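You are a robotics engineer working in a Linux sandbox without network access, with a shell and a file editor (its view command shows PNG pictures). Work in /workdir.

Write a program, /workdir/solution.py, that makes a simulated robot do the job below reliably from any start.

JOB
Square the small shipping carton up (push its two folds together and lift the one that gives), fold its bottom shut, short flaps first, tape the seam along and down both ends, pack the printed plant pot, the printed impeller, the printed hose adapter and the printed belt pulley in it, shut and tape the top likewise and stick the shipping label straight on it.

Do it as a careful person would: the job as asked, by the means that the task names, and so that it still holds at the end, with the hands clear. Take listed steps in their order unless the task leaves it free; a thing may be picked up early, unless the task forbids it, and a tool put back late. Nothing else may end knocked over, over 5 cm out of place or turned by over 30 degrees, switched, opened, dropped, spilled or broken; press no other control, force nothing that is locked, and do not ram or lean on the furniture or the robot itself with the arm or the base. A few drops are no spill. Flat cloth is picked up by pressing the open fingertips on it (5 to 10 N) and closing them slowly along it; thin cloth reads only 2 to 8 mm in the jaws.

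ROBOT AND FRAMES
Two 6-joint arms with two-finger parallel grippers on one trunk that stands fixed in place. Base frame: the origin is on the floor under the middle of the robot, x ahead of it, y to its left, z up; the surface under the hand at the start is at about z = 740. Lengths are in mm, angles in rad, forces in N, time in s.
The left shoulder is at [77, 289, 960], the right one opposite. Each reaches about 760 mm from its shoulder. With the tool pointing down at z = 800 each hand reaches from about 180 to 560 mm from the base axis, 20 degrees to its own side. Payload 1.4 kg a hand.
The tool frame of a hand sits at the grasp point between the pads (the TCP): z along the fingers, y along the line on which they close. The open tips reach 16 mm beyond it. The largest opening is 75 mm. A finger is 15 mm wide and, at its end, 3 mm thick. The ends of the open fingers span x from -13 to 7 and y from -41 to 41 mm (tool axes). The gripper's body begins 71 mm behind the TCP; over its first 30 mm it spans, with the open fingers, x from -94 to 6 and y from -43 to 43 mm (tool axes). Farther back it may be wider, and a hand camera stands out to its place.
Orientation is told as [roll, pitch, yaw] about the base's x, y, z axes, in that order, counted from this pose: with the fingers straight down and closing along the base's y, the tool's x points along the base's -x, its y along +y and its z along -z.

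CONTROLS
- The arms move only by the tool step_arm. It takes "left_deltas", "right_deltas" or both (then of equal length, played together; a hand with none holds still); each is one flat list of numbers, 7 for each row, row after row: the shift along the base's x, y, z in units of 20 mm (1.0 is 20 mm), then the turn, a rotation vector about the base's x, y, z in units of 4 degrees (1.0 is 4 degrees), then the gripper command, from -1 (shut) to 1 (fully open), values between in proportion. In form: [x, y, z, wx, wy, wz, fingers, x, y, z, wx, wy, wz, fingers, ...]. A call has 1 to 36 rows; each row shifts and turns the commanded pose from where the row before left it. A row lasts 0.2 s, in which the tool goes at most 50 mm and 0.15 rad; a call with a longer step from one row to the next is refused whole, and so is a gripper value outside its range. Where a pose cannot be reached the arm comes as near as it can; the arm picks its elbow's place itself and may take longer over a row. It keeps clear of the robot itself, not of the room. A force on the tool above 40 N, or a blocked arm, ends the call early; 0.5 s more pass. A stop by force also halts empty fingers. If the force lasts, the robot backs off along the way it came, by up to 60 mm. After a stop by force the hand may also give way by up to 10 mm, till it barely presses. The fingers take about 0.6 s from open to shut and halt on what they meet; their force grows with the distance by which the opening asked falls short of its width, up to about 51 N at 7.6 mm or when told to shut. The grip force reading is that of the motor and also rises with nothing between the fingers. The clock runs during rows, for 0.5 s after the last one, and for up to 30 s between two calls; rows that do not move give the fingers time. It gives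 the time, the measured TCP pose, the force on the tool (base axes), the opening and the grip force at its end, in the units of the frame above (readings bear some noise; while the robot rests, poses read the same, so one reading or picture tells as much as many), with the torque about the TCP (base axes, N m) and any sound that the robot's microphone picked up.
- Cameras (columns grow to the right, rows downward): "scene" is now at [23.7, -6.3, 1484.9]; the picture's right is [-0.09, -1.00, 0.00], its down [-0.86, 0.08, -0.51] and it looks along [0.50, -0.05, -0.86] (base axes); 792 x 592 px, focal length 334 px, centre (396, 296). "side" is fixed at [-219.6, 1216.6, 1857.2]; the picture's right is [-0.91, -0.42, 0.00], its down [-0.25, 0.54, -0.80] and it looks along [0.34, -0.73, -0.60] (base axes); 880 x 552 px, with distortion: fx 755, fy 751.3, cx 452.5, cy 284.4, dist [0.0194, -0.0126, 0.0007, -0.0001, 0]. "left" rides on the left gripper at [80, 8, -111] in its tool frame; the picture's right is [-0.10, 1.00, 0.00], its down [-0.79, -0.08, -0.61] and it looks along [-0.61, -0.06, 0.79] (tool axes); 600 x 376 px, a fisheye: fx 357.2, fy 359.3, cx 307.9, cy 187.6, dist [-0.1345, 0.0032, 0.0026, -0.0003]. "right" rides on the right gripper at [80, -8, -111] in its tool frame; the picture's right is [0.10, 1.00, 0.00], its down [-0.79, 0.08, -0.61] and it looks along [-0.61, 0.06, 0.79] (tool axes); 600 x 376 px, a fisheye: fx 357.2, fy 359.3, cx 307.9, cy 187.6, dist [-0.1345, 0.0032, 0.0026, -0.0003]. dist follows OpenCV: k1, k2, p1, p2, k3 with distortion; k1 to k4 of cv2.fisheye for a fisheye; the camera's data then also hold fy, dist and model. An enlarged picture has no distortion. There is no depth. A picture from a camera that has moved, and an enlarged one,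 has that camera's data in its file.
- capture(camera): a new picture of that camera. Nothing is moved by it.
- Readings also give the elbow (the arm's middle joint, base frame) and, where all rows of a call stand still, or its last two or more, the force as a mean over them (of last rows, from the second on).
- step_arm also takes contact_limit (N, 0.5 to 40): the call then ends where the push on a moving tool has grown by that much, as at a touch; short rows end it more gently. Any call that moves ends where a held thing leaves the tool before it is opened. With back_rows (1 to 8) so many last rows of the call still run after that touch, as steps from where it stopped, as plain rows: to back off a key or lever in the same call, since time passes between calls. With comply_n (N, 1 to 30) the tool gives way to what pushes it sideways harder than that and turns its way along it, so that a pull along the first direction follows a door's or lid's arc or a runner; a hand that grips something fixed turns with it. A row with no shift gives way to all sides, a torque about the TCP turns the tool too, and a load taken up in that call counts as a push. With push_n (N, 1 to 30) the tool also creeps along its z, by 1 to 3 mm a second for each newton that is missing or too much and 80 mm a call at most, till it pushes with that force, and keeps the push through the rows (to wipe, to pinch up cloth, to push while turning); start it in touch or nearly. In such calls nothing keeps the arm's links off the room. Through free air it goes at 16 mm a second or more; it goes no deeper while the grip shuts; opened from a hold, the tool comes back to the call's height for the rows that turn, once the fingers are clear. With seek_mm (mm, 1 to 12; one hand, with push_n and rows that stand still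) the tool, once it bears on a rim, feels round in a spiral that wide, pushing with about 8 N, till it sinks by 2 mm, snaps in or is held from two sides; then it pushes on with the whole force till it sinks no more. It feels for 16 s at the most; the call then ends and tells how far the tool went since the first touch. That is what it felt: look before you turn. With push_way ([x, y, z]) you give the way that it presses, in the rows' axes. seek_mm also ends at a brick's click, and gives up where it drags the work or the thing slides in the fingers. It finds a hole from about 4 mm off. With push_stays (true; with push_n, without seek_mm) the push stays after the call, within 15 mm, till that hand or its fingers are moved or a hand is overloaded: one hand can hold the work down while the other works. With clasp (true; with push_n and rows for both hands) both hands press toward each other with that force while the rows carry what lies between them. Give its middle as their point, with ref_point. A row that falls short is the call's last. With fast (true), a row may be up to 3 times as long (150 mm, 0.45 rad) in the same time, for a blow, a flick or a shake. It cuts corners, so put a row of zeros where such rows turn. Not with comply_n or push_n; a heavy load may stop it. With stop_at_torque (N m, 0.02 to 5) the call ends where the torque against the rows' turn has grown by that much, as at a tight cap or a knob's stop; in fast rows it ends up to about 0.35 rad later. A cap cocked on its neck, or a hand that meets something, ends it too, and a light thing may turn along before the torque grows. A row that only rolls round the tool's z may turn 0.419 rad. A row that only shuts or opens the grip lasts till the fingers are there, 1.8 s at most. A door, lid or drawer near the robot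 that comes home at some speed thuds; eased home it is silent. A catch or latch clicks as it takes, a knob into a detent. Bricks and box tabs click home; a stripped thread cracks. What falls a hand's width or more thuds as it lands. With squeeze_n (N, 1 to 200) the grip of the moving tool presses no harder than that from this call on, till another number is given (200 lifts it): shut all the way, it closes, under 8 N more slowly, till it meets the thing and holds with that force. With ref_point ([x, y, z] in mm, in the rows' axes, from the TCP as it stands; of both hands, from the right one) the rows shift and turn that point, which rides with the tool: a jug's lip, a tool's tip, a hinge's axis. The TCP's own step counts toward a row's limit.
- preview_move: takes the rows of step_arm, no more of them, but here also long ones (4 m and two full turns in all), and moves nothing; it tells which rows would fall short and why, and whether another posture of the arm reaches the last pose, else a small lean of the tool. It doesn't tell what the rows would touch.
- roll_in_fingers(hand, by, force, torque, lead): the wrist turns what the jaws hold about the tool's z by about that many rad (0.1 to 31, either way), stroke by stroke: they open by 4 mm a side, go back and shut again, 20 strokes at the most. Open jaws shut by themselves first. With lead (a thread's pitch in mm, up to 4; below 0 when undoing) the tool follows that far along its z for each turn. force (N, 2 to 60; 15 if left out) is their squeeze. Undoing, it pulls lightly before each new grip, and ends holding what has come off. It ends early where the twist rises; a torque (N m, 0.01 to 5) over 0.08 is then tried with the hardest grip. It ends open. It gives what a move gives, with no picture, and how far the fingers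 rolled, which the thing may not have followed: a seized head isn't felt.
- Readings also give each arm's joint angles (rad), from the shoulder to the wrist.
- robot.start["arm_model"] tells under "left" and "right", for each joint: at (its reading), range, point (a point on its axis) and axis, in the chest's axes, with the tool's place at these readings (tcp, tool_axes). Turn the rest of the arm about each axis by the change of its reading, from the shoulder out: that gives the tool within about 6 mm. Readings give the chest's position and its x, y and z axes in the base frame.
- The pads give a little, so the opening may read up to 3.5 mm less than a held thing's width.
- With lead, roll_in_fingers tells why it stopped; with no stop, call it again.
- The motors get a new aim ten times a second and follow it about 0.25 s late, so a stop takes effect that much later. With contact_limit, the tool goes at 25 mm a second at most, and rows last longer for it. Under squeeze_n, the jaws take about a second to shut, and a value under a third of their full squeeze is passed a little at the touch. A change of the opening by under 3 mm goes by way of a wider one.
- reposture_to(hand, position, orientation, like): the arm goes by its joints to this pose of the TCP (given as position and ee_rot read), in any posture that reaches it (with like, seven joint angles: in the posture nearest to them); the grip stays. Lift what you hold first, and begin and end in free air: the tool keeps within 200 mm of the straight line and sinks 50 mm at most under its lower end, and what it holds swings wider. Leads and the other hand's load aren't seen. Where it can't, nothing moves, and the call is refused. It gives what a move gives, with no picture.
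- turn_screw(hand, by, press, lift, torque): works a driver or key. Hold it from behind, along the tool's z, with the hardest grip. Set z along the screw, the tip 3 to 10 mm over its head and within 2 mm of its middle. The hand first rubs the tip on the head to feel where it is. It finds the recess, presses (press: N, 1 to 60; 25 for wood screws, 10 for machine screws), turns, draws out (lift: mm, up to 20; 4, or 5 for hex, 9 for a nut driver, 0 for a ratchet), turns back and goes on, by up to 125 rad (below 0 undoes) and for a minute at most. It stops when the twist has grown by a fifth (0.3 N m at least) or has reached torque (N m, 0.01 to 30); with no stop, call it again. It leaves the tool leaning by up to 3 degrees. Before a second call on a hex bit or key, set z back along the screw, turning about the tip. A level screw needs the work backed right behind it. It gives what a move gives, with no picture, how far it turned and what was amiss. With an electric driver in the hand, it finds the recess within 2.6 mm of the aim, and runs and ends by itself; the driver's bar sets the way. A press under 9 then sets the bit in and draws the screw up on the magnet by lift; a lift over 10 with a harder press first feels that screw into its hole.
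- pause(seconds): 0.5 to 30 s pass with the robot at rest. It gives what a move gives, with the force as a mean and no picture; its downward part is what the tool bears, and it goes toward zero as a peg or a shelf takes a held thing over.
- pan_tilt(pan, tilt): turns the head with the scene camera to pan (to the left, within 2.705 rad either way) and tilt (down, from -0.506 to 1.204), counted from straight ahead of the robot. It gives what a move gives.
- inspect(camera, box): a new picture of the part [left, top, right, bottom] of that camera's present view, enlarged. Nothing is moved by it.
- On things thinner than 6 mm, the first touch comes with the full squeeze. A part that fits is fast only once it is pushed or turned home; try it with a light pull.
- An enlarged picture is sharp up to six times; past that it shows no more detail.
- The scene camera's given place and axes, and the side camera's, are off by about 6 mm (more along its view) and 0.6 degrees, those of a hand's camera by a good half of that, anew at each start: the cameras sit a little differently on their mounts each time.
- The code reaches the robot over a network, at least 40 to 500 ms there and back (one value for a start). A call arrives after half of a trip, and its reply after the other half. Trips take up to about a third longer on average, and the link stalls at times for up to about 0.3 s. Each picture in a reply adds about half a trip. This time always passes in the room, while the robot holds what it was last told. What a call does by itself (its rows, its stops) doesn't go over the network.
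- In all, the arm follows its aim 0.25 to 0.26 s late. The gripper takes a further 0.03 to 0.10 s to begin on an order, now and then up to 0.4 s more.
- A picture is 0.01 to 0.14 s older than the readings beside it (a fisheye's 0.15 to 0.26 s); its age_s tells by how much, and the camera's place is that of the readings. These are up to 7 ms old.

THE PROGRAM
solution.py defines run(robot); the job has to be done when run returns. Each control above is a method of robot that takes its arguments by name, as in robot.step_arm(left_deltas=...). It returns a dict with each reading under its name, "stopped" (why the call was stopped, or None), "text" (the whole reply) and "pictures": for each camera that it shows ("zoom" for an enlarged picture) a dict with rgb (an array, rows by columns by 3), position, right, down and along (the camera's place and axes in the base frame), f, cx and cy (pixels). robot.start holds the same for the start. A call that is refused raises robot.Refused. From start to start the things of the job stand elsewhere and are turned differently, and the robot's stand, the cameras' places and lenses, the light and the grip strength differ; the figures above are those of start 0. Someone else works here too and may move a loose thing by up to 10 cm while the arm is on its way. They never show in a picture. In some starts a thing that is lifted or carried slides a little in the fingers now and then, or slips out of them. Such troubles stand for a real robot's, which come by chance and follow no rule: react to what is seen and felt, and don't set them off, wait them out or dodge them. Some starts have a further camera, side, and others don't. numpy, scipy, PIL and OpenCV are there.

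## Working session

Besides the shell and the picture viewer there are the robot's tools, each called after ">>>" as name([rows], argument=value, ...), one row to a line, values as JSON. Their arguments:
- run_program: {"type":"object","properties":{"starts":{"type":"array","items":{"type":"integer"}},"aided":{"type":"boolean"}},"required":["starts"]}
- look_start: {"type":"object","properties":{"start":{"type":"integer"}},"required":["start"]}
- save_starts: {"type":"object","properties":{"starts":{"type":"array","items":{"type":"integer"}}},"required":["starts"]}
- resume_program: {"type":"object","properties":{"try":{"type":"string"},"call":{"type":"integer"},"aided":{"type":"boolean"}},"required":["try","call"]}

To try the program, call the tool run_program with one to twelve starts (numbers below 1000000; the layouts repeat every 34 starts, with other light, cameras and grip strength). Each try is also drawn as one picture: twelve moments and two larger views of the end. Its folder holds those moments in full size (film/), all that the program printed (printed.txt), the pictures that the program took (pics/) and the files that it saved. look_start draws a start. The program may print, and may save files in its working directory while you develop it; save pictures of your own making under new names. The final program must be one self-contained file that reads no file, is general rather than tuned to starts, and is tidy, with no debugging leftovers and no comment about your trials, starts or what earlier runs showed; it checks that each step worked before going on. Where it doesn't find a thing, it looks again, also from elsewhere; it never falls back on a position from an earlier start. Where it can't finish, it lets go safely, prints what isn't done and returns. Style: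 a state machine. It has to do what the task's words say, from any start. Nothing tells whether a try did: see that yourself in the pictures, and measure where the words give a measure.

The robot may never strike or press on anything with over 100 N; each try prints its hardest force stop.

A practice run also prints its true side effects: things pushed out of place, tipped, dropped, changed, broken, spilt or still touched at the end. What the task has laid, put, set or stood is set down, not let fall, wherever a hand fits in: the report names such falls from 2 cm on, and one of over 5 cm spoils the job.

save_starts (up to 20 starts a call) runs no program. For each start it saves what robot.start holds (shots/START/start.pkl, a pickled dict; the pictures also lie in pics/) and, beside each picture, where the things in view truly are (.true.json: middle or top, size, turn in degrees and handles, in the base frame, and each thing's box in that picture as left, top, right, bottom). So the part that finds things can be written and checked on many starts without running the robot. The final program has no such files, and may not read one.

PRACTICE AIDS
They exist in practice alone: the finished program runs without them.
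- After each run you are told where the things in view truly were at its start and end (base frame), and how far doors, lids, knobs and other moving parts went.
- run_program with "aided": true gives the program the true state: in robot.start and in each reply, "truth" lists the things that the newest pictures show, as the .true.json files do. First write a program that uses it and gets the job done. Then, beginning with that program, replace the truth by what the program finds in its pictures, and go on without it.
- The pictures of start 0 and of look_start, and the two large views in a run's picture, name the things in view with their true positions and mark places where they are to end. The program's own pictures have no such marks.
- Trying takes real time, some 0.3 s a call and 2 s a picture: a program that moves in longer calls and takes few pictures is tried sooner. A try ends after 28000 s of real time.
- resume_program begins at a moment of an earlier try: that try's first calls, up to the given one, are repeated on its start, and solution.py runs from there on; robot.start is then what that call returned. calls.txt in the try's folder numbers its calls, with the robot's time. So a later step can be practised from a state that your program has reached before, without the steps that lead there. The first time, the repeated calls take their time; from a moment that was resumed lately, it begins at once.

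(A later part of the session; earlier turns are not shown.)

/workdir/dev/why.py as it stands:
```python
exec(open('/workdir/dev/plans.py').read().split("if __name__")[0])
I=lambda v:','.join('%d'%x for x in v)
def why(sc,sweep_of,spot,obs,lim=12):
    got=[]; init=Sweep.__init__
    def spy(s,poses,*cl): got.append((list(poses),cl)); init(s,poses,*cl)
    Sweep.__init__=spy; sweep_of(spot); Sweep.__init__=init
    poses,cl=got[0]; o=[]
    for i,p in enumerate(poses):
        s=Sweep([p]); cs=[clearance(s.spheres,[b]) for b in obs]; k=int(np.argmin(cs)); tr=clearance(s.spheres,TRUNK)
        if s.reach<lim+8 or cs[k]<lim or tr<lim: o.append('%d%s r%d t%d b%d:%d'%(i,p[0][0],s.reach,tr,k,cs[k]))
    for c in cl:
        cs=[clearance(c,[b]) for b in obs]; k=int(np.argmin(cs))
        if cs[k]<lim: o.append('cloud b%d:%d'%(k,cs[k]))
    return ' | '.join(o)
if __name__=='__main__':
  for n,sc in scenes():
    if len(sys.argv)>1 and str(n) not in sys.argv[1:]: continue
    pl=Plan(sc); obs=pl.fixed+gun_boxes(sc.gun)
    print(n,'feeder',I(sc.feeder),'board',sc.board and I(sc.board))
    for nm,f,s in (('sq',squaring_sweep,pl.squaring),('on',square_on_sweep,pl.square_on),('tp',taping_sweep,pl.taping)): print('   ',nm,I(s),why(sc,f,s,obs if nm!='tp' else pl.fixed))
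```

```bash
cd /workdir && sed -n 322,642p src/60_job.py
```

```text
        self.grip, arms.burden["right"], scene.gun = grip, gun_burden(grip), None
        arms.move(10, right=aim.shifted(75 * Z).opened(SHUT))

    def lay_gun(self, spot):
        arms = self.arms
        self.travel(speed=26, right=gun_grip_aim(spot, self.grip, 70))
        arms.move(12, right=gun_grip_aim(spot, self.grip, 15))
        arms.move(5, right=gun_grip_aim(spot, self.grip, 0))
        arms.burden["right"] = None
        arms.move(5, right=gun_grip_aim(spot, self.grip, -1))
        arms.fingers("right", 56)
        arms.move(18, right=gun_grip_aim(spot, self.grip, 80))
        self.grip, self.scene.gun = None, spot

    def look_for_flat(self):
        self.scene.carton = self.search("flat carton", lambda view: find_flat(view, self.scene.bench))
        self.scene.carton_size = (FLAT_LOW, FLAT_HIGH)
        return self.scene.carton

    def slide(self, goal, aim_of, height, shape):
        """Slides the carton over the table, under a fingertip of each hand."""
        arms, start = self.arms, self.scene.carton
        self.travel(**{hand: aim_of(hand, start, height + 35) for hand in HANDS})
        self.check_carton(shape)
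        depths = arms.touch(**{hand: (aim_of(hand, start, height + 2), -Z) for hand in HANDS})

        def dragging(hand, share):
            aim, ahead = (aim_of(hand, start.towards(goal, s), height + 2 - depths[hand]) for s in (share, share + .01))
            return aim.pushing(-5 * Z + (2.2 * unit(ahead.tip - aim.tip) if share else 0))

        arms.move(8, **together(dragging, np.linspace(0, 1, 2 + int(start.off(goal)[1] / 8))))
        self.scene.carton = goal
        arms.move(12, **together(lambda hand, lift: aim_of(hand, goal, height + lift), (4, 40)))
        self.rest(*HANDS)

    def align(self):
        """Slides the flat carton to where it can be squared."""
        flat, goal = self.look_for_flat(), self.plan.squaring
        distance, angle = flat.off(goal)
        if self.plan.squaring_cost(flat) < self.plan.squaring_cost(goal) + 100 * self.visits["align", self.top] or distance < 8 and angle < 3:
            return "square"
        self.slide(goal, drag_aim, 10, [corners(FLAT_LOW, FLAT_HIGH)])
        return "align"

    def check_carton(self, bodies):
        """Makes sure, with the hands already near, that the carton is still where it was seen."""
        view, carton = self.carton_view(40), self.scene.carton
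        here, _, quality = fit_carton(view, carton, lambda: bodies)
        if quality < .85:
            here = max((here, _, quality), fit_carton(view, carton, lambda: bodies, (), 100), key=lambda fit: fit[2])[0]
        distance, angle = here.off(carton)
        if distance > 16 or angle > 8:
            self.scene.carton = here
            raise Trouble("the carton has been moved")

    # ------------------------------------------------------------ squaring and turning the carton

    def pin(self, flat):
        """Wedges the left fingertips in between the near flaps, while the right ones keep the carton from sliding."""
        arms = self.arms
        depths = arms.touch(40, left=(pin_aim(flat, -108, 22), -Z), right=(hold_aim(flat, 30), -Z))
        upper, hold = 22 - depths["left"], hold_aim(flat, 30 - depths["right"]).pushing(-11 * Z)
        arms.move(10, right=hold)
        for below in (6, 8, 4.5, 9):
            arms.move(10, left=[pin_aim(flat, -112, upper + 14), pin_aim(flat, -148, upper + 10), pin_aim(flat, -148, upper - below + 1)])
            error = arms.beyond("left", pin_aim(flat, -148, upper - below))[2]
            for deep in (-117, -109, -101)[:1 + self.visits["square", self.top]]:
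                arms.move(4, left=pin_aim(flat, deep, upper - below - .5 * error))
                across = (arms.pose("left").tip - flat.origin) @ flat.across
                if across < deep - 4:
                    break
            arms.move(4, left=pin_aim(flat, across, upper - 8).pushing(3 * flat.across - 10 * Z))
            if 6.5 < TABLE + upper - arms.pose("left").tip[2] < 13:
                return pin_aim(flat, across, upper - 8)
            arms.move(10, left=pin_aim(flat, -148, upper + 10))
        raise Trouble("the fingertips did not get in between the flaps")

    def square(self):
        """Pins the lower wall by its flap, and feels for the fold that gives."""
        arms, flat, self.retry = self.arms, self.scene.carton, "align"
        self.travel(left=pin_aim(flat, -108, 45), right=hold_aim(flat, 45))
        self.check_carton([corners(FLAT_LOW, FLAT_HIGH)])
        pin = self.pin(flat).pushing(3 * flat.across - 15 * Z)
        arms.move(left=[pin] * 2, right=[hold_aim(flat, 45), fold_aim(flat, 0, 170, 40)])
        height = 9 - arms.touch(right=(fold_aim(flat, 0, 167, 6), -Z))["right"]
        arms.move(8, right=fold_aim(flat, 0, 165, height))
        depth = arms.touch(right=(fold_aim(flat, 0, 156, height), flat.along))["right"]
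        stages = [(angle, 152 - angle / 18) for angle in (0, 0, 5, 10, 20, 35, 50, 70, 90, 105, 120, 135, 137)]
        return self.raise_fold(pin, Spot(*flat.at(depth - 4)[:2], flat.yaw), height, stages, 8)

    def raise_fold(self, pin, flat, height, stages, seconds):
        """Pushes the end wall up, by (angle, radius), and holds it well past square, since it springs back."""
        arms, radius, self.retry = self.arms, stages[-1][1], "stand_up"

        def raising(hand, stage):
            angle = stage[0]
            way = np.interp(angle, (15, 50), (1, sin(angle))) * (flat.along - .38 * flat.across) + min(0, cos(angle)) * Z
            push = np.interp(angle, (10, 45, 120, 135), (7, 2.5, 2.5, 3.5)) * way
            return pin.pushing(-.8 * level(push)) if hand == "left" else fold_aim(flat, *stage, height).pushing(push)

        self.scene.carton_size = (vec(-END, -TUBE, 0), vec(END, TUBE, 2 * FLANK))
        arms.move(7, **together(raising, stages))
        arms.pause(seconds)
        arms.move(12, left=[pin] * 5, right=[fold_aim(flat, angle, radius + 5, height) for angle in (125, 110, 95, 80)] + [fold_aim(flat, 62, 177, height)])
        arms.move(15, left=[pin.free().shifted(10 * Z), pin_aim(flat, -134, 48)], right=[fold_aim(flat, 55, 190)] * 2)
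        self.rest(*HANDS)
        return "stand_up"

    def look_at_lying_carton(self):
        """Gives the angle at which its end walls stand."""
        view = self.carton_view()
        fits = [fit_carton(view, self.scene.carton, lambda angle: [lying_shape(angle)], [skew], 50) for skew in (10, 50, 90)]
        spot, (skew,), quality = max(fits, key=lambda fit: fit[2])
        if quality < .75:
            raise Trouble("the carton does not look as it should")
        self.scene.carton = spot
        return skew

    def square_again(self):
        """Pins the carton that stands open but leans, and pushes it past square once more."""
        arms, skew, self.retry = self.arms, self.look_at_lying_carton(), "stand_up"
        flat = self.scene.carton
        self.travel(left=pin_aim(flat, -130, 48), right=fold_aim(flat, skew - 20, 175))
        arms.move(12, left=pin_aim(flat, -112, 22), right=fold_aim(flat, skew - 15, 125))
        height = 8 - arms.touch(left=(pin_aim(flat, -112, 8), -Z))["left"]
        pin = pin_aim(flat, -112, height).pushing(3 * flat.across - 15 * Z)
        return self.raise_fold(pin, flat, 3, [(angle, 125) for angle in (skew - 12, *steps(skew - 12, 138, 15))], min(10, 92 - skew))

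    def clasp(self, quarter, share, shape, spots):
        """Presses both hands on the end walls, and gives the gap between where they bear and where the walls were seen."""
        arms, gap = self.arms, 0

        def beside(lift, *pressing):
            return {hand: clasp_aim(hand, spots[hand], quarter, share, lift - 20 * share, *pressing) for hand in HANDS}

        self.travel(**beside(25, 24))
        self.check_carton(shape)
        arms.move(15, **beside(0, 22))
        while gap > -25:
            arms.move(6, **beside(0, gap, CLASP))
            error = sum(arms.beyond(hand, arms.aim[hand]) @ spots[hand].along * SIDE[hand] for hand in HANDS) / 2
            gap += error
            if error > -3:
                return gap
        raise Trouble("the hands did not bear on the end walls")

    def carry_carton(self, quarter, shape, turned=0):
        """Takes the carton between both hands, swings its near side up unless it is turned already, and sets it down square on."""
        arms, goal = self.arms, self.plan.square_on
        starts = {hand: by_end_wall(hand, self.scene.carton) for hand in HANDS}
        gap = self.clasp(quarter, turned, shape, starts)

        def carrying(hand, stage):
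            share, lift = stage
            return clasp_aim(hand, starts[hand].towards(goal, min(1, 1.6 * share)), quarter, max(turned, share), -20 if turned else lift, gap, CLASP)

        self.scene.carton_size = (vec(-END, -TUBE, 0), vec(END, TUBE, 2 * TUBE))
        arms.move(9, 4, **together(carrying, [(0, 0), (0, 26)] + [(share, 32) for share in steps(0, 1, .17)]))
        arms.move(5, **together(carrying, [(1, -5)]))
        self.scene.carton = goal

    def unclasp(self):
        arms, along = self.arms, self.plan.square_on.along
        arms.move(10, **together(lambda hand, away: arms.aim[hand].free().shifted(SIDE[hand] * away * along + away / 2 * Z), (0, 28)))
        self.rest(*HANDS)

    def look_at_tube(self):
        """Gives the angle between the walls of the carton that stands with both ends open."""
        return self.look_at_carton(lambda angle: [tube_shape(angle)], 90)[0]

    def true_up(self):
        """Shifts the hands that clasp the standing carton against each other, till its corners are square."""
        for _ in range(3):
            error = 91 - self.look_at_tube()
            if abs(error) < 2.5:
                break
            self.arms.move(4, **{hand: self.arms.aim[hand].shifted(SIDE[hand] * END * sin(error) * self.plan.square_on.across) for hand in HANDS})

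    def stand_up(self):
        """Stands the squared carton on one of its open ends."""
        self.scene.carton, posture = find_posture(self.carton_view(), self.scene.carton, 204, 204)
        if posture == "open":
            self.scene.carton_size = (vec(-END, -FLANK, 0), vec(END, FLANK, 2 * TUBE))
            skew = self.look_at_tube()
            if abs(skew - 90) < 7:
                self.finished("square the carton up")
                return "crease_short_flaps"
            self.carry_carton(STAND_UP, [tube_shape(skew)], 1)
        else:
            skew = self.look_at_lying_carton()
            if skew < 80:
                return "align" if skew < 15 else "square_again"
            self.carry_carton(STAND_UP, [lying_shape(skew)])
        with suppress(Trouble):
            self.true_up()
        self.unclasp()
        return "stand_up"

    def look_at_open_carton(self, short):
        """Gives the shape of the standing carton, whose short flaps are folded in by an angle, and its long flaps' angles."""
        near, far = self.look_at_carton(lambda *long: standing_shape(self.top, (short, short, *long)), 0, 0)
        return standing_shape(self.top, (short, short, near, far)), near, far

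    def face_open_carton(self, short):
        """As look_at_open_carton, but brings the carton back first if it has strayed from its station."""
        seen = self.look_at_open_carton(short)
        start, goal = self.scene.carton, self.plan.square_on
        if start.off(goal)[0] < 42 and start.off(goal)[1] < 14:
            return seen
        if self.top == UPRIGHT:
            self.spread(True, short)
        else:
            self.carry_carton(STAND_UP, seen[0], 1)
            self.unclasp()
        return self.look_at_open_carton(short)

    # ------------------------------------------------------------ shutting a face

    def crease_short_flaps(self):
        """Folds the short flaps half way, one at a time, while the other hand keeps the light carton from sliding."""
        arms, top = self.arms, self.top
        first = 0 if top == UPSIDE_DOWN else -15
        shape, _, _ = self.face_open_carton(first)
        carton = self.scene.carton
        self.travel(**{hand: short_flap_aim(hand, carton, top, first, 35) for hand in HANDS})
        self.check_carton(shape)
        for hand, other in OTHER.items():
            arms.move(15, **{other: [brace_aim(other, carton, top, 22), brace_aim(other, carton, top)],
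                             hand: [short_flap_aim(hand, carton, top, first, gap) for gap in (30, 15)]})
            for angles in (range(first, 46, 15), (60, 75, 90, 105)):
                arms.move(10, **{hand: [short_flap_aim(hand, carton, top, angle, 0, 1.5 + angle / 66) for angle in angles]})
                if norm(arms.beyond(hand, arms.aim[hand])) > 25:
                    self.retry = "spread_long_flaps" if top == UPRIGHT else self.retry
                    raise Trouble("a short flap did not give")
            arms.move(15, **{other: [brace_aim(other, carton, top, 22)] * 3,
                             hand: [short_flap_aim(hand, carton, top, *stage) for stage in ((70,), (35, 12), (0, 35))]})
        return "fold_short_flaps"

    def fold_short_flaps(self):
        """Folds both short flaps in, well past level, since they spring back."""
        arms, carton, top, last, self.retry = self.arms, self.scene.carton, self.top, 165, "crease_short_flaps"
        arms.move(15, **together(lambda hand, angle: short_flap_aim(hand, carton, top, angle, 20), (0, 25)))
        arms.move(10, **together(lambda hand, angle: short_flap_aim(hand, carton, top, angle, 0, angle / 41), range(45, last + 1, 15)))
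        if max(norm(arms.beyond(hand, arms.aim[hand])) for hand in HANDS) > 22:
            raise Trouble("the short flaps did not go down")
        arms.pause(8 if top == UPSIDE_DOWN else 15)
        arms.move(15, **together(lambda hand, angle: short_flap_aim(hand, carton, top, angle), range(last - 15, 59, -15)))
        arms.move(**{hand: short_flap_aim(hand, carton, top, 45, 50) for hand in HANDS})
        self.rest(*HANDS)
        return "fold_long_flaps"

    def draw_carton(self, start, goal, far):
        """Draws the open carton over the table by its far flap, which the left hand pinches."""
        self.arms.move(10, 3, left=[pinch_aim(start.towards(goal, share), self.top, far, 4, -1) for share in np.linspace(0, 1, 6)]
                       + [pinch_aim(goal, self.top, far)])
        self.scene.carton = goal

    def fold_long_flaps(self):
        """Draws the carton round by its far flap, folds both long flaps and leaves the left hand holding them down."""
        arms, top, goal = self.arms, self.top, self.plan.taping
        shape, _, far = self.look_at_open_carton(90)
        start = self.scene.carton
        start = start.turned(max(0, SQUARE_ON + 2 - start.yaw), start.at(80, FLANK))
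        self.travel(left=pinch_aim(start, top, far, opening=50).back(70))
        self.check_carton(shape)
        arms.move(15, left=pinch_aim(start, top, far))
        if not 1.2 < arms.fingers("left", SHUT) < 6:
            arms.fingers("left", 40)
            arms.move(15, left=arms.aim["left"].back(70))
            raise Trouble("the far flap was not gripped")
        self.draw_carton(start, goal, far)
        self.look_at_open_carton(90)
        carton = self.scene.carton
        pinch = pinch_aim(goal, top, far)

        def folding(hand, angle):
            push = near_flap_aim(carton, top, angle, 0, np.interp(angle, (0, 20, 40, 80, 90), (1.5, 5.5, 6.5, 7, 10)))
            force, at = push.loads[0]
            return push if hand == "right" else pinch.pushing(-(force @ carton.across) * carton.across, at).pushing(-5 * Z, carton.at(30))

        self.travel(right=near_flap_aim(carton, top, 0, 40))
        self.fold_near_flap(folding, carton, far)
        most = next((angle for angle in (76, 70, 64) if Sweep([("left", pinch_aim(carton, top, angle))]).cost([]) < 150), 58)
        self.retry = "refold_long_flaps"
        arms.move(8, 4, left=[pinch_aim(carton, top, angle, 0, 5) for angle in steps(0, most, 13)])
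        arms.pause(4)
        free = most - 31
        arms.move(8, 4, left=[pinch_aim(carton, top, most - 16, 0, 3), pinch_aim(carton, top, free)])
        arms.fingers("left", 22)
        arms.move(15, left=pinch_aim(carton, top, free).back(75))
        return self.hold_long_flaps(free - 8)

    def fold_near_flap(self, folding, carton, far):
        """Where a short flap that has risen again is in the near flap's way, the carton goes back to have that folded."""
        arms = self.arms
        for angles in (range(0, 51, 10), range(60, 91, 10)):
            arms.move(8, 4, **together(folding, angles))
            if norm(arms.beyond("right", arms.aim["right"])) > 21:
                self.retry = "crease_short_flaps"
                arms.move(12, left=pinch_aim(carton, self.top, far), right=arms.pose("right").back(50))
                self.rest("right")
                self.draw_carton(carton, self.plan.square_on.turned(5, self.plan.square_on.origin), far)
                raise Trouble("the near flap did not go down")

    def hold_long_flaps(self, far):
        """Presses the far flap down from an angle; the left fingers then span the seam, and relieve the right hand."""
        arms, carton, top = self.arms, self.scene.carton, self.top
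        self.scene.carton_size = (vec(-END, -FLANK, 0), vec(END, FLANK, top + 60))
        over = straddle_aim(carton, top, far, 8)
        self.travel(left=over.shifted(45 * Z))
        arms.move(12, left=over)
        arms.move(6, left=[straddle_aim(carton, top, angle, 0, np.interp(angle, (far, 90), (1, 7))) for angle in steps(far, 90, 9)])
        off = near_flap_aim(carton, top, 90)
        arms.move(8, left=straddle_aim(carton, top).pushing(-20 * Z), right=off.shifted(4 * Z))
        if not -16 < arms.beyond("left", arms.aim["left"])[2] < 14:
            raise Trouble("the long flaps did not go down")
        arms.move(right=off.shifted(12 * Z).back(60))
        self.scene.carton_size, self.hold = (vec(-END, -FLANK, 0), vec(END, FLANK, top)), arms.aim["left"]
        self.rest("right")
        self.finished("fold its bottom shut" if top == UPSIDE_DOWN else "fold its top shut")
        return "tape"
```

```bash
cd /workdir && cat src/30_arms.py && ./lf 109 start10 "== tape" | head -40
```

```text
# ---------------------------------------------------------------- the arms

LOWEST = vec(-2.583, -1.536, .035, -1.536, .035, -2.059)
HIGHEST = vec(3.019, 2.059, 3.054, 1.536, 3.107, 2.059)
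STIFFNESS = vec(80, 80, 80, 10, 10, 10)                     # N m per rad
MOST_LEAD = (40.0, 3.0)                                     # mm, and mm per N: an arm whose command leads by much more counts as blocked
UPPER_ARM, FOREARM, FOREARM_BEND = 264.0, math.hypot(245, 60), math.atan2(60, 245)
DOWN = np.diag([-1.0, 1.0, -1.0])
REST = np.radians([0, -30, 100, 35, 90, 0])
TIP = 16.0
SHUT, WIDE = 0.0, 75.0


class Aim(namedtuple("Aim", "position axes loads opening", defaults=((), None))):
    """Where the tool is to be, the (force, point) pairs that it is to exert there, and how far its fingers open."""

    @property
    def tip(self):
        return self.position + TIP * self.axes[:, 2]

    def shifted(self, shift):
        return Aim(self.position + shift, self.axes, tuple((force, at + shift) for force, at in self.loads), self.opening)

    def back(self, distance):
        return self.free().shifted(-distance * self.axes[:, 2])

    def free(self):
        return self._replace(loads=())

    def pushing(self, force, at=None):
        return self._replace(loads=self.loads + ((force, self.tip if at is None else at),))

    def eased(self, share):
        return self._replace(loads=tuple((share * force, at) for force, at in self.loads))

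    def opened(self, opening):
        return self._replace(opening=opening)


def fingertip(point, tool, opening=None):
    return Aim(point - TIP * tool[:, 2], tool, (), opening)


# What a hand carries, in the tool's frame: spheres round it, its weight and where that acts.
Burden = namedtuple("Burden", "spheres weight centre")


def joints(hand, aim):
    """The joint angles for an aim, and how far it lies inside the arm's reach, roughly in mm."""
    side, x, z = SIDE[hand], aim.axes[:, 0], aim.axes[:, 2]
    wrist = aim.position - 166.3 * z - 44 * x - (60, 300 * side, 960)
    swing = math.atan2(wrist[1], wrist[0])
    out = vec(math.cos(swing), math.sin(swing), 0)
    yaw = math.asin(max(-1.0, min(1.0, z[1] * out[0] - z[0] * out[1])))
    pitch = (math.atan2(-z[2], z @ out) + math.pi / 2) % (2 * math.pi) - math.pi / 2
    ahead, up = wrist @ out - 20 - 74 * math.cos(pitch), wrist[2] + 74 * math.sin(pitch)
    span = math.hypot(ahead, up)
    bend = math.acos(max(-1.0, min(1.0, (span ** 2 - UPPER_ARM ** 2 - FOREARM ** 2) / (2 * UPPER_ARM * FOREARM))))
    shoulder = math.atan2(ahead, up) - math.atan2(FOREARM * math.sin(bend), UPPER_ARM + FOREARM * math.cos(bend))
    elbow = bend + FOREARM_BEND
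    under = -math.sin(pitch) * out - math.cos(pitch) * Z
    roll = math.atan2(x @ cross(z, under), x @ under)
    q = vec(-side * swing, shoulder, elbow, pitch - shoulder - elbow + math.pi / 2, math.pi / 2 + side * yaw, -side * roll)
    return q, min(200 * min((q - LOWEST).min(), (HIGHEST - q).min()), UPPER_ARM + FOREARM - span)


def links(hand, q):
    """The tool's pose at joint angles, with a point on each joint's axis, those axes, and the forearm's start."""
    side = SIDE[hand]
    out = vec(math.cos(q[0]), -side * math.sin(q[0]), 0)
    left = vec(-out[1], out[0], 0)
    fore, pitch = q[1] + q[2] - math.pi / 2, q[1] + q[2] + q[3] - math.pi / 2
    base = vec(60, 300 * side, 960)
    shoulder = base + 20 * out
    elbow = shoulder + UPPER_ARM * (math.sin(q[1]) * out + math.cos(q[1]) * Z)
    forward, over = math.cos(fore) * out - math.sin(fore) * Z, math.sin(fore) * out + math.cos(fore) * Z
    knuckle = elbow + 245 * forward + 60 * over
    straight, up = math.cos(pitch) * out - math.sin(pitch) * Z, math.sin(pitch) * out + math.cos(pitch) * Z
    wrist = knuckle + 74 * straight
    yaw, roll = side * (q[4] - math.pi / 2), -side * q[5]
    z = math.cos(yaw) * straight + math.sin(yaw) * left
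    y = math.cos(yaw) * left - math.sin(yaw) * straight
    x, y = math.sin(roll) * y - math.cos(roll) * up, math.cos(roll) * y + math.sin(roll) * up
    tool = Aim(wrist + 166.3 * z + 44 * x, np.column_stack([x, y, z]))
    points, turns = vec(base, shoulder, elbow, knuckle, wrist, wrist), vec(-side * Z, left, left, left, side * up, -side * z)
    return tool, points, turns, elbow + 50 * forward + 60 * over


def hand_spheres(opening):
    fingers = [(x, side * (opening / 2 + y), z, r) for side in (1, -1) for x, y, z, r in
               ((-3, 0, 8, 8), (-12, 2, -12, 13), (-8, 8, -45, 15), (-40, 11, -42, 15), (-72, 12, -58, 17))]
    return np.vstack([beads((-44, 0, -166), (-44, 0, -105), 32, 3), beads((10, 0, -110), (62, 0, -112), 10, 4), [(80, 0, -113, 22)],
                      [(x, y, -86, 23) for x in (-75, -44, -12) for y in (-24, 24)], fingers])


def arm_spheres(hand, q, opening=SHUT, burden=None):
    """Spheres round an arm, from the shoulder out, its hand and what that carries."""
    tool, (_, shoulder, elbow, knuckle, wrist, _), turns, forearm = links(hand, q)
    share = np.arange(6)[:, None] / 5
    centres = np.vstack([shoulder + share[1:] * (elbow - shoulder), forearm + share * (knuckle - forearm),
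                         (knuckle + wrist) / 2, wrist, wrist + 50 * SIDE[hand] * turns[4]])
    held = HAND_SPHERES[round(opening / 5)]
    held = held.copy() if burden is None else np.vstack([held, burden.spheres])
    held[:, :3] = tool.position + held[:, :3] @ tool.axes.T
    return np.vstack([np.column_stack([centres, ARM_RADII]), held])


ARM_RADII = vec([36, 36, 36, 40, 42] + [38] * 6 + [40, 33, 34])
HAND_SPHERES = [hand_spheres(opening) for opening in range(0, 80, 5)]


def within_reach(hand, aim):
    """The aim, leaning about its fingertips as far as the wrist's range asks for."""
    for _ in range(5):
        q = joints(hand, aim)[0]
        excess = q[3] - np.clip(q[3], LOWEST[3] + .025, HIGHEST[3] - .025)
        if abs(excess) < .003:
            break
        axes = rot(links(hand, q)[2][3], -.5 * math.degrees(excess)) @ aim.axes
        aim = aim._replace(position=aim.tip - TIP * axes[:, 2], axes=axes)
    return aim


def command_for(hand, aim, burden=None):
    """The pose to command so that the soft joints, giving way to the loads, bring the tool to the aim."""
    loads = aim.loads + (((burden.weight * Z, aim.position + aim.axes @ burden.centre),) if burden else ())
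    if not loads:
        return aim
    q = joints(hand, aim)[0]
    nominal, points, turns, _ = links(hand, q)
    give = sum((np.cross(at - points, force) * turns).sum(1) for force, at in loads) / 1000 / STIFFNESS
    excess = norm(links(hand, q + give)[0].position - nominal.position) - MOST_LEAD[1] * norm(sum(force for force, _ in loads))
    bent = links(hand, q + give * MOST_LEAD[0] / max(excess, MOST_LEAD[0]))[0]
    return Aim(aim.position + bent.position - nominal.position, bent.axes)


def find_route(start, goal, room, wanted=28):
    """Joint angles that lead from start to goal, by two growing trees; room(q) is the clearance there."""
    ends = [(q, room(q) - 3) for q in (start, goal)]

    def is_free(a, b):
        count = math.ceil(np.abs(b - a).max() / .045) + 1
        for share in sorted(np.linspace(0, 1, count), key=lambda s: abs(s - .5)):
            q = a + share * (b - a)
            if room(q) < min(wanted, *(spare + 60 * np.abs(q - end).max() for end, spare in ends)):
                return False
        return True

    if is_free(start, goal):
        return [goal]
    random = np.random.default_rng()
    trees = [[[start]], [[goal]]]
    for attempt in range(1500):
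        grown, other = trees[attempt % 2], trees[1 - attempt % 2]
        target = start + random.random() * (goal - start) + random.normal(size=6) * .6 * min(1.5, .4 + attempt / 100) - vec(0, .3, 0, 0, 0, 0)
        target = np.clip(target, LOWEST + vec(1.2, .4, .5, .1, .3, .05), HIGHEST - vec(1.6, .3, .4, .1, .3, .05))
        branch = min(grown, key=lambda path: norm(path[-1] - target))
        target = branch[-1] + (target - branch[-1]) * min(1, .7 / norm(target - branch[-1]))
        if not is_free(branch[-1], target):
            continue
        grown.append(branch + [target])
        meeting = min(other, key=lambda path: norm(path[-1] - target))
        if is_free(target, meeting[-1]):
            path = (grown[-1] + meeting[::-1])[::1 if attempt % 2 == 0 else -1]
            short = [start]
            while len(path) > 1:
                path = path[next(i for i in range(len(path) - 1, 0, -1) if i == 1 or is_free(path[0], path[i])):]
                short.append(path[0])
            return short[1:]
    return None


class Arms:
    """Moves the two arms and keeps track of what they were last told."""

    def __init__(self, robot):
        self.robot = robot
        self.reading = robot.start
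        self.burden = dict.fromkeys(HANDS)
        self.opening = {hand: self.width(hand) for hand in HANDS}
        self.aim = {hand: self.pose(hand) for hand in HANDS}
        self.command = dict(self.aim)
        self.sounds = []

    def pose(self, hand):
        return Aim(vec(self.reading[hand + "_position"]), Rotation.from_euler("xyz", self.reading[hand + "_ee_rot"]).as_matrix() @ DOWN)

    def width(self, hand):
        return float(self.reading[hand + "_gripper_width"])

    def spheres(self, hand):
        return arm_spheres(hand, joints(hand, self.pose(hand))[0], max(0, min(WIDE, self.width(hand))), self.burden[hand])

    def room_for(self, hand, aim):
        """How far an arm at an aim keeps from the other one as that was last told, which is what the robot goes by."""
        other = OTHER[hand]
        return separation(arm_spheres(hand, joints(hand, aim)[0]), arm_spheres(other, joints(other, self.command[other])[0], self.opening[other]))

    def note(self, reply):
        self.reading = reply
        self.sounds += [line for line in reply["text"].splitlines() if line.startswith("heard")]

    def heard(self, sound):
        return any(sound in line for line in self.sounds)

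    def pause(self, seconds):
        self.note(self.robot.pause(seconds=seconds))

    def move(self, speed=25, turn=7, squeeze=None, again=True, **ways):
        """Plays aims (one or a list for each hand) together, at so many mm and degrees a row at the most."""
        ways = {hand: way if isinstance(way, list) else [way] for hand, way in ways.items()}
        rows = {hand: [] for hand in ways}
        for aims in zip(*ways.values()):
            deltas = {}
            for hand, aim in zip(ways, aims):
                before, after = self.command[hand], within_reach(hand, command_for(hand, aim, self.burden[hand]))
                deltas[hand] = (after.position - before.position, turn_between(before.axes, after.axes))
                self.aim[hand], self.command[hand] = aim, after
                self.opening[hand] = self.opening[hand] if aim.opening is None else aim.opening
            count = max(1, *(math.ceil(max(norm(shift) / speed, norm(angle) / turn)) for shift, angle in deltas.values()))
            for hand, (shift, angle) in deltas.items():
                rows[hand] += [[*shift / count / 20, *angle / count / 4, self.opening[hand] / WIDE * 2 - 1]] * count
        try:
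            self.play(rows, **({"squeeze_n": squeeze} if squeeze else {}))
        except Trouble as trouble:      # friction may hide a push, so that a pressing arm counts as blocked
            if not again or "blocked" not in str(trouble) or not any(way[-1].loads for way in ways.values()) or len(rows[hand]) > 36:
                raise
            self.move(8, 4, again=False, **{hand: ways[hand][-1].eased(.85) if hand in ways else self.aim[hand] for hand in HANDS})

    def play(self, rows, **options):
        idle = {hand: self.pose(hand) for hand in HANDS if hand not in rows}
        for first in range(0, len(next(iter(rows.values()))), 36):
            try:
                self.note(self.robot.step_arm(**{hand + "_deltas": [float(v) for row in rows[hand][first:first + 36] for v in row]
                                                 for hand in rows}, **options))
                if self.reading["stopped"]:         # a stop tells both arms to stay where they are
                    self.command.update(idle)
                fault = self.reading["stopped"] or ("out of reach" in self.reading["text"] and "a pose was out of reach")
            except self.robot.Refused as refusal:
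                fault = str(refusal)
            if fault:
                for hand in rows:
                    self.aim[hand] = self.command[hand] = self.pose(hand)
                raise Trouble(f"the move ended early: {fault}")

    def fingers(self, hand, opening, squeeze=200):
        """Opens or shuts the fingers and gives their width."""
        self.move(squeeze=squeeze, **{hand: self.aim[hand].opened(opening)})
        return self.width(hand)

    def beyond(self, hand, aim, point=None):
        """How far a point that rides with the tool, by default its tip, is from where the aim puts it."""
        point, pose = aim.tip if point is None else point, self.pose(hand)
        return pose.position + pose.axes @ aim.axes.T @ (point - aim.position) - point

    def touch(self, most=30, **feelers):
        """Feels along a way from an aim, for each hand (aim, way[, point]), till the tool bears on something.

        The command leads by 10 mm, and a tool that does not follow it is in touch. Gives how far along the way that is.
        """
        depths = dict.fromkeys(feelers, 0.0)
        for _ in range(16):
            self.move(6, **{hand: aim.free().shifted((depths[hand] + 10) * way) for hand, (aim, way, *_) in feelers.items()})
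            found = {hand: self.beyond(hand, aim, *point) @ way for hand, (aim, way, *point) in feelers.items()}
            if all(abs(found[hand] - depths[hand]) < 2.5 for hand in feelers):
                return found
            if max(found.values()) > most:
                break
            depths = found
        raise Trouble("nothing was felt where it should be")

    def settle(self, hand):
        """Takes out what the tool, in free air, has come to rest off its aim."""
        aim = self.aim[hand]
        error = aim.position - self.pose(hand).position
        if norm(error) > 2:
            self.move(**{hand: aim.shifted(.8 * error)})

    def resync(self, hand):
        """Tells the arm its command afresh and in full, since a stop leaves it open what it was last told."""
        command = self.command[hand]
        with suppress(self.robot.Refused):
            self.note(self.robot.reposture_to(hand=hand, position=command.position.tolist(), like=list(self.reading[hand + "_joint angles"]),
                                              orientation=Rotation.from_matrix(command.axes @ DOWN).as_euler("xyz").tolist()))

    def travel(self, obstacles, speed=36, **goals):
        """Brings hands to their aims through free air, round the obstacles and each other."""
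        here = {hand: joints(hand, self.pose(hand))[0] for hand in HANDS}
        ways = {}
        for hand, goal in goals.items():
            q, spare = joints(hand, within_reach(hand, goal))
            if spare < 0:
                raise Trouble(f"the {hand} hand cannot reach {goal.position.round()}")
            other = OTHER[hand]
            beside = arm_spheres(other, here[other], self.opening[other], self.burden[other])

            def room(angles):
                spheres = arm_spheres(hand, angles, WIDE if goal.opening else self.opening[hand], self.burden[hand])
                wrist = spheres[12]
                return min(clearance(spheres, obstacles + TRUNK), separation(spheres, beside) - 20,
                           math.hypot(wrist[0] - 60, wrist[1] - 300 * SIDE[hand]) - 70 if wrist[0] > 0 else -1)

            route = find_route(np.clip(here[hand], LOWEST, HIGHEST), q, room)
            if route is None:
                raise Trouble(f"no way found for the {hand} arm")
            ways[hand], here[hand] = self.spread(hand, [here[hand]] + route, speed), q
        if len(ways) == 2:
            count = max(map(len, ways.values()))
            both = {hand: way + way[-1:] * (count - len(way)) for hand, way in ways.items()}
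            shapes = [[arm_spheres(hand, q, WIDE, self.burden[hand]) for q in both[hand]] for hand in HANDS]
            turns = [both] if min(map(separation, *shapes)) > 50 else [{hand: way} for hand, way in ways.items()]
        else:
            turns = [ways]
        for together in turns:
            self.move(48, 8.4, **{hand: [links(hand, q)[0].opened(goals[hand].opening) for q in way[:-1]] + [goals[hand]]
                                  for hand, way in together.items()})

    @staticmethod
    def spread(hand, route, speed):
        """One set of joint angles a row along a route, slower at its corners and ends."""
        rows = []
        for a, b in zip(route, route[1:]):
            poses = [links(hand, q)[0] for q in np.linspace(a, b, 9)]
            count = 8 * max(max(norm(p.position - o.position) / speed, norm(turn_between(o.axes, p.axes)) / (speed / 4.7))
                            for o, p in zip(poses, poses[1:]))
            pace = np.r_[.5, np.ones(max(0, math.ceil(count - 1))), .5]
            rows += [a + share * (b - a) for share in np.cumsum(pace) / pace.sum()]
        return rows


def rest_aim(hand):
    return links(hand, REST)[0]


=== /workdir/runs/109_start10
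== tape call 188
   > fit_carton #189 451,-86,136 [] q0.97 | C 396,-141,866 y-44.0 t90
##  tape: the right hand cannot reach [ 602. -410.  831.]
== recover call 191
#193 375s let_go:95 let |l 394,-31,921 e1,8,-1 F0,1,20 w59.7
#194 376s let_go:101 tra |r 392,-299,1221 e-2,1,1 F1,1,0
#196 377s let_go:107 tra |r 393,-300,1220 e-1,0,0 F0,0,1
== tape call 196
   > fit_carton #197 451,-86,137 [] q0.97 | C 396,-141,866 y-44.0 t90
##  tape: the right hand cannot reach [ 602. -410.  831.]
== recover call 199
#201 381s let_go:95 let |l 394,-31,921 e1,8,-1 F0,0,20 w59.7
#202 382s let_go:101 tra |r 393,-300,1220 e-1,0,0 F0,0,1
#204 384s let_go:107 tra |r 393,-300,1220 e-1,0,0 F0,0,0
== tape call 204
   > fit_carton #205 451,-86,137 [] q0.97 | C 396,-141,866 y-44.0 t90
##  tape: the right hand cannot reach [ 602. -410.  831.]
== recover call 207
#209 387s let_go:95 let |l 394,-31,921 e1,8,-1 F0,1,21 w59.7
#210 388s let_go:101 tra |r 393,-299,1220 e-1,1,0 F1,0,0
#212 390s let_go:107 tra |r 393,-300,1220 e-1,0,0 F0,2,0
== tape call 212
   > fit_carton #213 451,-87,137 [] q0.97 | C 396,-141,866 y-44.0 t90
##  tape: the right hand cannot reach [ 602. -410.  831.]
== recover call 215
#217 394s let_go:95 let |l 394,-31,921 e1,8,-1 F0,1,20 w59.7
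#218 395s let_go:101 tra |r 393,-300,1220 e-1,0,0 F0,0,0
#220 397s let_go:107 tra |r 393,-299,1220 e-1,1,0 F1,-1,0
== tape call 220
== stopped
```

```bash
cd /workdir && cat dev/lib.py && grep -n "def gun_grip_aim" -A14 src/40_poses.py && grep -n "GRIP" src/10_things.py src/40_poses.py | head -20 && cat dev/why2.py && grep -n "plan\|parking" runs/109_start10/log.txt | head; grep -n "find_gun" runs/109_start10/log.txt | head -12
```

```text
import sys,glob,json,time,os,pickle
exec(compile(''.join(open(f).read() for f in sorted(glob.glob('/workdir/src/*.py'))),'src','exec'))
np.set_printoptions(precision=1,suppress=True,linewidth=170,legacy='1.25') if np.__version__>='2' else np.set_printoptions(precision=1,suppress=True,linewidth=170)
def load(f):
    f=f[:-4] if f.endswith('.png') else f
    p={k:(np.array(v) if isinstance(v,list) else v) for k,v in json.load(open(f+'.json')).items()}
    p['rgb']=cv2.imread(f+'.png')[...,::-1]; return p
def draw(v,bodies,im=None):
    im=np.clip(v.rgb[...,::-1]*1.3,0,255).astype(np.uint8).copy() if im is None else im
    for b in bodies: cv2.polylines(im,[cv2.convexHull((v.pixels(b)*16).astype(np.int32))],True,(255,255,0),1,cv2.LINE_AA,4)
    return im
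133:def gun_grip_aim(gun, grip, lift=0, opening=None):
134-    return Aim(gun.put(grip.position + (GUN_HALF + lift) * Z), gun.axes @ grip.axes, (), opening)
135-
136-
137-def gun_burden(grip):
138-    spheres = np.column_stack([(GUN_SPHERES[:, :3] - grip.position) @ grip.axes, GUN_SPHERES[:, 3]])
139-    return Burden(spheres, 5.0, (vec(25, -5, -3) - grip.position) @ grip.axes)
140-
141-
142-def roller_aim(carton, grip, along, height, pitch, force=np.zeros(3), across=0):
143-    """The hand's pose that puts the roller's axis square across the seam; at pitch 0 the gun points straight down."""
144-    t = carton.along
145-    x, y = leaning(-t, pitch), -leaning(t, 90 - pitch)
146-    gun = np.column_stack([x, y, cross(x, y)])
147-    point = carton.at(along, across, height)
src/40_poses.py:129:PLAIN_GRIPS = {tilt: Aim(vec(-80, -17, -4), axes(leaning(X, tilt), -X)) for tilt in (0, 12, 24, 36)}
src/40_poses.py:130:REVERSED_GRIP = Aim(vec(-42, -17, -4), axes(leaning(X, 10), X))
exec(open('/workdir/dev/why.py').read().split("if __name__=='__main__':\n  for n,sc in scenes():\n    if len")[0])
from multiprocessing import Pool
def one(a):
    n,sc=a; pl=Plan(sc); o=''
    for nm,f,s in (('sq',squaring_sweep,pl.squaring),('on',square_on_sweep,pl.square_on),('tp',taping_sweep,pl.taping)):
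        w=why(sc,f,s,pl.fixed,4)
        if w and nm in sys.argv[1]: o+=' %s %s: %s;'%(nm,I(s),w)
    g=pl.parking; sw=gun_sweep(g,pl.grips)
    if 'pk' in sys.argv[1]:
        o+=' pk %s r%d t%d f%d w%d home%d'%(I(g),sw.reach,clearance(sw.spheres,TRUNK),clearance(sw.spheres,pl.fixed),clearance(pl.work,gun_boxes(g)),clearance(gun_sweep(sc.gun,pl.grips[:1]).spheres,[Box(pl.taping,(-END,-FLANK,0),(END,FLANK,UPRIGHT))]))
    if 'pa' in sys.argv[1]:
        for p in PARTS:
            if p not in sc.parts: continue
            h,s=pl.better_spot(p)
            if s:
                gc=best_grasp(h,p,sc.parts[p],TILTS,sc.boxes(p))[2]; sc.parts[p]=s
                o+=' %s>%s'%(p.name[:3],h[0])+('(g%d)'%gc if gc>150 else '')
        for p in sc.parts:
            c=pl.part_cost(p,sc.parts[p])
            if c>220: o+=' !%s%d@%s'%(p.name[:3],c,I(sc.parts[p][:2]))
    return '%d%s'%(n,o)
S=[s for s in scenes() if len(sys.argv)<3 or str(s[0]) in sys.argv[2:]]
def go(i): return one(S[i])
with Pool(2) as p: print('\n'.join(p.map(go,range(len(S)))))
7:plan 462,0,90 432,20,90 446,-80,139 596,-360,52 bench 296,444,0 board 732,51,1 mount [-0.8 -0.5 10.5 -0.8 -0.9 -0.2]
28:   > parts [('plan', '410,309,764', 0), ('impe', '358,207,753', 0), ('hose', '366,-331,759', 0), ('belt', '350,-423,751', 0)] C 450,-9,742 y-58.0 t0 in 412,-32,818 bb=0 bt=0 bw
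32:   > refine_part #35 plant pot 417,310,0 from 412,309,0 | 410,309,764 y88.0 t0
39:   > refine_part #43 plant pot 415,307,0 from 417,310,0 | 410,309,764 y88.0 t0
50:   > parts [('plan', '361,336,764', 0), ('impe', '358,207,753', 0), ('hose', '366,-331,759', 0), ('belt', '350,-423,751', 0)] C 450,-9,742 y-58.0 t0 in 412,-32,818 ft=0 lt=0 lw
4:   > find_gun #6 635,-338,12 | None
5:   > find_gun #7 635,-338,12 | None
54:   > find_gun #57 635,-338,12 | None
55:   > find_gun #58 635,-338,12 | None
202:   > find_gun #190 619,-367,44 | None
203:   > find_gun #191 620,-369,44 | None
212:   > find_gun #198 618,-368,44 | None
213:   > find_gun #199 620,-368,44 | None
222:   > find_gun #206 618,-368,44 | None
223:   > find_gun #207 620,-368,44 | None
232:   > find_gun #214 620,-367,44 | None
233:   > find_gun #215 620,-368,44 | None
```

```bash
cd /workdir && time python3 dev/why2.py pk; ./lf 109 start10 "== fetch_gun" | head -24
```

```text
=== /workdir/runs/109_start10
== align call 82
   > find_flat #83 448,-12,123 | 450,-9,742 y-58.0 t0
#84 106s slide:344 tra |l 409,47,786 e0,1,1 F-4,3,1 |r 552,-172,788 e0,-2,3 F3,1,0
   > fit_carton #85 451,-10,122 [] q0.97 | C 450,-9,742 y-58.0 t0
#88 114s slide:352 sli |l 471,74,753 e9,4,1 F-3,0,4 |r 472,-188,747 e10,2,3 F3,-1,5
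#89 116s slide:354 sli |l 462,73,785 e0,3,-5 F-6,4,-1 |r 461,-190,786 e-1,0,-4 F5,1,-2
#90 120s slide:355 tra |l 394,300,1221 e1,0,1 F0,-1,-1 |r 396,-299,1218 e3,1,-2 F0,0,-2
== align call 90
   > find_flat #91 471,1,91 | 468,2,742 y-90.0 t0
#92 124s slide:344 tra |l 470,72,787 e1,1,2 F0,0,2 |r 475,-191,788 e0,-2,3 F-6,-2,0
   > fit_carton #93 469,1,91 [] q0.95 | C 468,2,742 y-90.0 t0
#96 130s slide:352 sli |l 463,68,752 e1,-2,-1 F2,1,4 |r 467,-190,748 e5,0,0 F6,1,2
#97 131s slide:354 sli |l 462,70,786 e0,0,-4 F1,-2,-3 |r 461,-190,786 e-1,0,-4 F0,-1,-2
#98 135s slide:355 tra |l 395,299,1222 e2,-1,2 F-3,3,-4 |r 394,-299,1220 e0,1,0 F1,1,1
== align call 98
   > find_flat #99 462,0,91 | 461,1,742 y-90.0 t0
== square call 99
#100 140s square:402 tra |l 356,-24,787 e1,-2,2 F0,-1,2
#101 144s square:402 tra |r 550,-15,786 e0,-1,1 F-6,-4,2
   > fit_carton #102 456,2,92 [] q0.95 | C 461,1,742 y-90.0 t0
#108 152s pin:384 pin |r 553,-12,739 e3,2,-2 F-2,-2,6
#109 154s pin:386 pin |l 315,-25,759 e1,-2,2 F1,0,2
#110 156s pin:389 pin |l 338,-22,754 e-7,1,0 F-5,4,3Traceback (most recent call last):
  File "/workdir/dev/why2.py", line 1, in <module>
    exec(open('/workdir/dev/why.py').read().split("if __name__=='__main__':\n  for n,sc in scenes():\n    if len")[0])
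    ~~~~^^^^^^^^^^^^^^^^^^^^^^^^^^^^^^^^^^^^^^^^^^^^^^^^^^^^^^^^^^^^^^^^^^^^^^^^^^^^^^^^^^^^^^^^^^^^^^^^^^^^^^^^^^^^^^
  File "<string>", line 1, in <module>
  File "<string>", line 2, in <module>
ValueError: substring not found

real	0m0.737s
user	0m0.737s
sys	0m0.096s
```

```bash
cd /workdir && cat dev/why.py; sed -n 52,82p runs/109_start10/log.txt | cut -c1-200
```

```text
exec(open('/workdir/dev/plans.py').read().split("if __name__")[0])
I=lambda v:','.join('%d'%x for x in v)
def why(sc,sweep_of,spot,obs,lim=12):
    got=[]; init=Sweep.__init__
    def spy(s,poses,*cl): got.append((list(poses),cl)); init(s,poses,*cl)
    Sweep.__init__=spy; sweep_of(spot); Sweep.__init__=init
    poses,cl=got[0]; o=[]
    for i,p in enumerate(poses):
        s=Sweep([p]); cs=[clearance(s.spheres,[b]) for b in obs]; k=int(np.argmin(cs)); tr=clearance(s.spheres,TRUNK)
        if s.reach<lim+8 or cs[k]<lim or tr<lim: o.append('%d%s r%d t%d b%d:%d'%(i,p[0][0],s.reach,tr,k,cs[k]))
    for c in cl:
        cs=[clearance(c,[b]) for b in obs]; k=int(np.argmin(cs))
        if cs[k]<lim: o.append('cloud b%d:%d'%(k,cs[k]))
    return ' | '.join(o)
if __name__=='__main__':
  for n,sc in scenes():
    if len(sys.argv)>1 and str(n) not in sys.argv[1:]: continue
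    pl=Plan(sc); obs=pl.fixed+gun_boxes(sc.gun)
    print(n,'feeder',I(sc.feeder),'board',sc.board and I(sc.board))
    for nm,f,s in (('sq',squaring_sweep,pl.squaring),('on',square_on_sweep,pl.square_on),('tp',taping_sweep,pl.taping)): print('   ',nm,I(s),why(sc,f,s,obs if nm!='tp' else pl.fixed))
#56 68s set_aside:228 tra |l 395,302,1217 e1,2,-3 F2,-2,4 w62.5
== fetch_gun call 56
   > find_gun #57 635,-338,12 | None
   > find_gun #58 635,-338,12 | None
#59 72s reach_roun:245 tra |r 567,-368,820 e0,2,3 F-10,3,0 w59.9
   > refine_gun #61 636,-340,11 from 635,-338,12 | 635,-338,769 y12.0 t0
#62 75s reach_roun:258 rea |r 568,-371,770 e1,1,4 F1,0,3 w59.9
#63 76s reach_roun:259 tou |r 568,-372,760 e1,0,4 F1,0,0 w59.9
#64 77s reach_roun:259 tou |r 568,-373,754 e1,0,4 F-8,3,2 w59.9
#65 78s reach_roun:259 tou |r 569,-372,747 e2,0,3 F-1,0,0 w59.9
#66 79s reach_roun:259 tou |r 570,-372,742 e3,0,4 F-1,0,1 w59.9
#67 80s reach_roun:259 tou |r 569,-372,736 e2,0,5 F-4,0,1 w59.9
#68 80s reach_roun:259 tou |r 569,-372,736 e2,0,10 F-6,0,4 w60.0
#69 81s reach_roun:260 rea |r 562,-372,741 e-5,1,-8 F3,1,-3 w59.9
   > refine_gun #71 642,-343,10 from 636,-340,11 | 635,-338,769 y12.0 t0
#72 83s reach_roun:268 rea |r 576,-372,751 e3,1,4 F-5,0,1 w59.9
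#73 84s reach_roun:269 set |r 573,-373,748 e2,1,4 F2,-1,1 w59.9
#74 85s take_gun:318 fin |r 572,-372,746 e1,1,2 F1,-1,1 w22.0
#75 88s take_gun:323 tak |r 583,-370,828 e10,3,6 F10,-3,-5 w21.9
#76 91s lay_gun:327 tra |r 577,-425,836 e13,3,16 F4,0,-2 w21.9
#77 92s lay_gun:328 lay |r 600,-421,808 e36,7,43 F8,-4,2 w21.9
#78 94s lay_gun:329 lay |r 600,-423,797 e36,6,46 F0,-2,3 w21.9
#79 96s lay_gun:331 lay |r 595,-429,781 e31,-1,31 F2,-1,5 w21.7
#80 97s lay_gun:332 fin |r 579,-432,763 e14,-3,14 F2,0,2 w55.9
#81 98s lay_gun:333 lay |r 563,-425,825 e-1,3,-6 F-10,3,-2 w55.7
#82 102s carry_gun:311 tra |r 396,-300,1220 e2,0,0 F2,-4,6 w55.7
== align call 82
   > find_flat #83 448,-12,123 | 450,-9,742 y-58.0 t0
#84 106s slide:344 tra |l 409,47,786 e0,1,1 F-4,3,1 w0.0 |r 552,-172,788 e0,-2,3 F3,1,0 w0.0
   > fit_carton #85 451,-10,122 [] q0.97 | C 450,-9,742 y-58.0 t0 in 412,-32,818 bb=0 bt=0 bw=178 fb=0 ft=0 lb=0 lt=0 lw=2
#86 109s slide:346 tou |l 411,46,752 e2,-1,10 F0,0,5 w0.0 |r 554,-172,746 e2,-1,4 F-1,-1,2 w0.0
```

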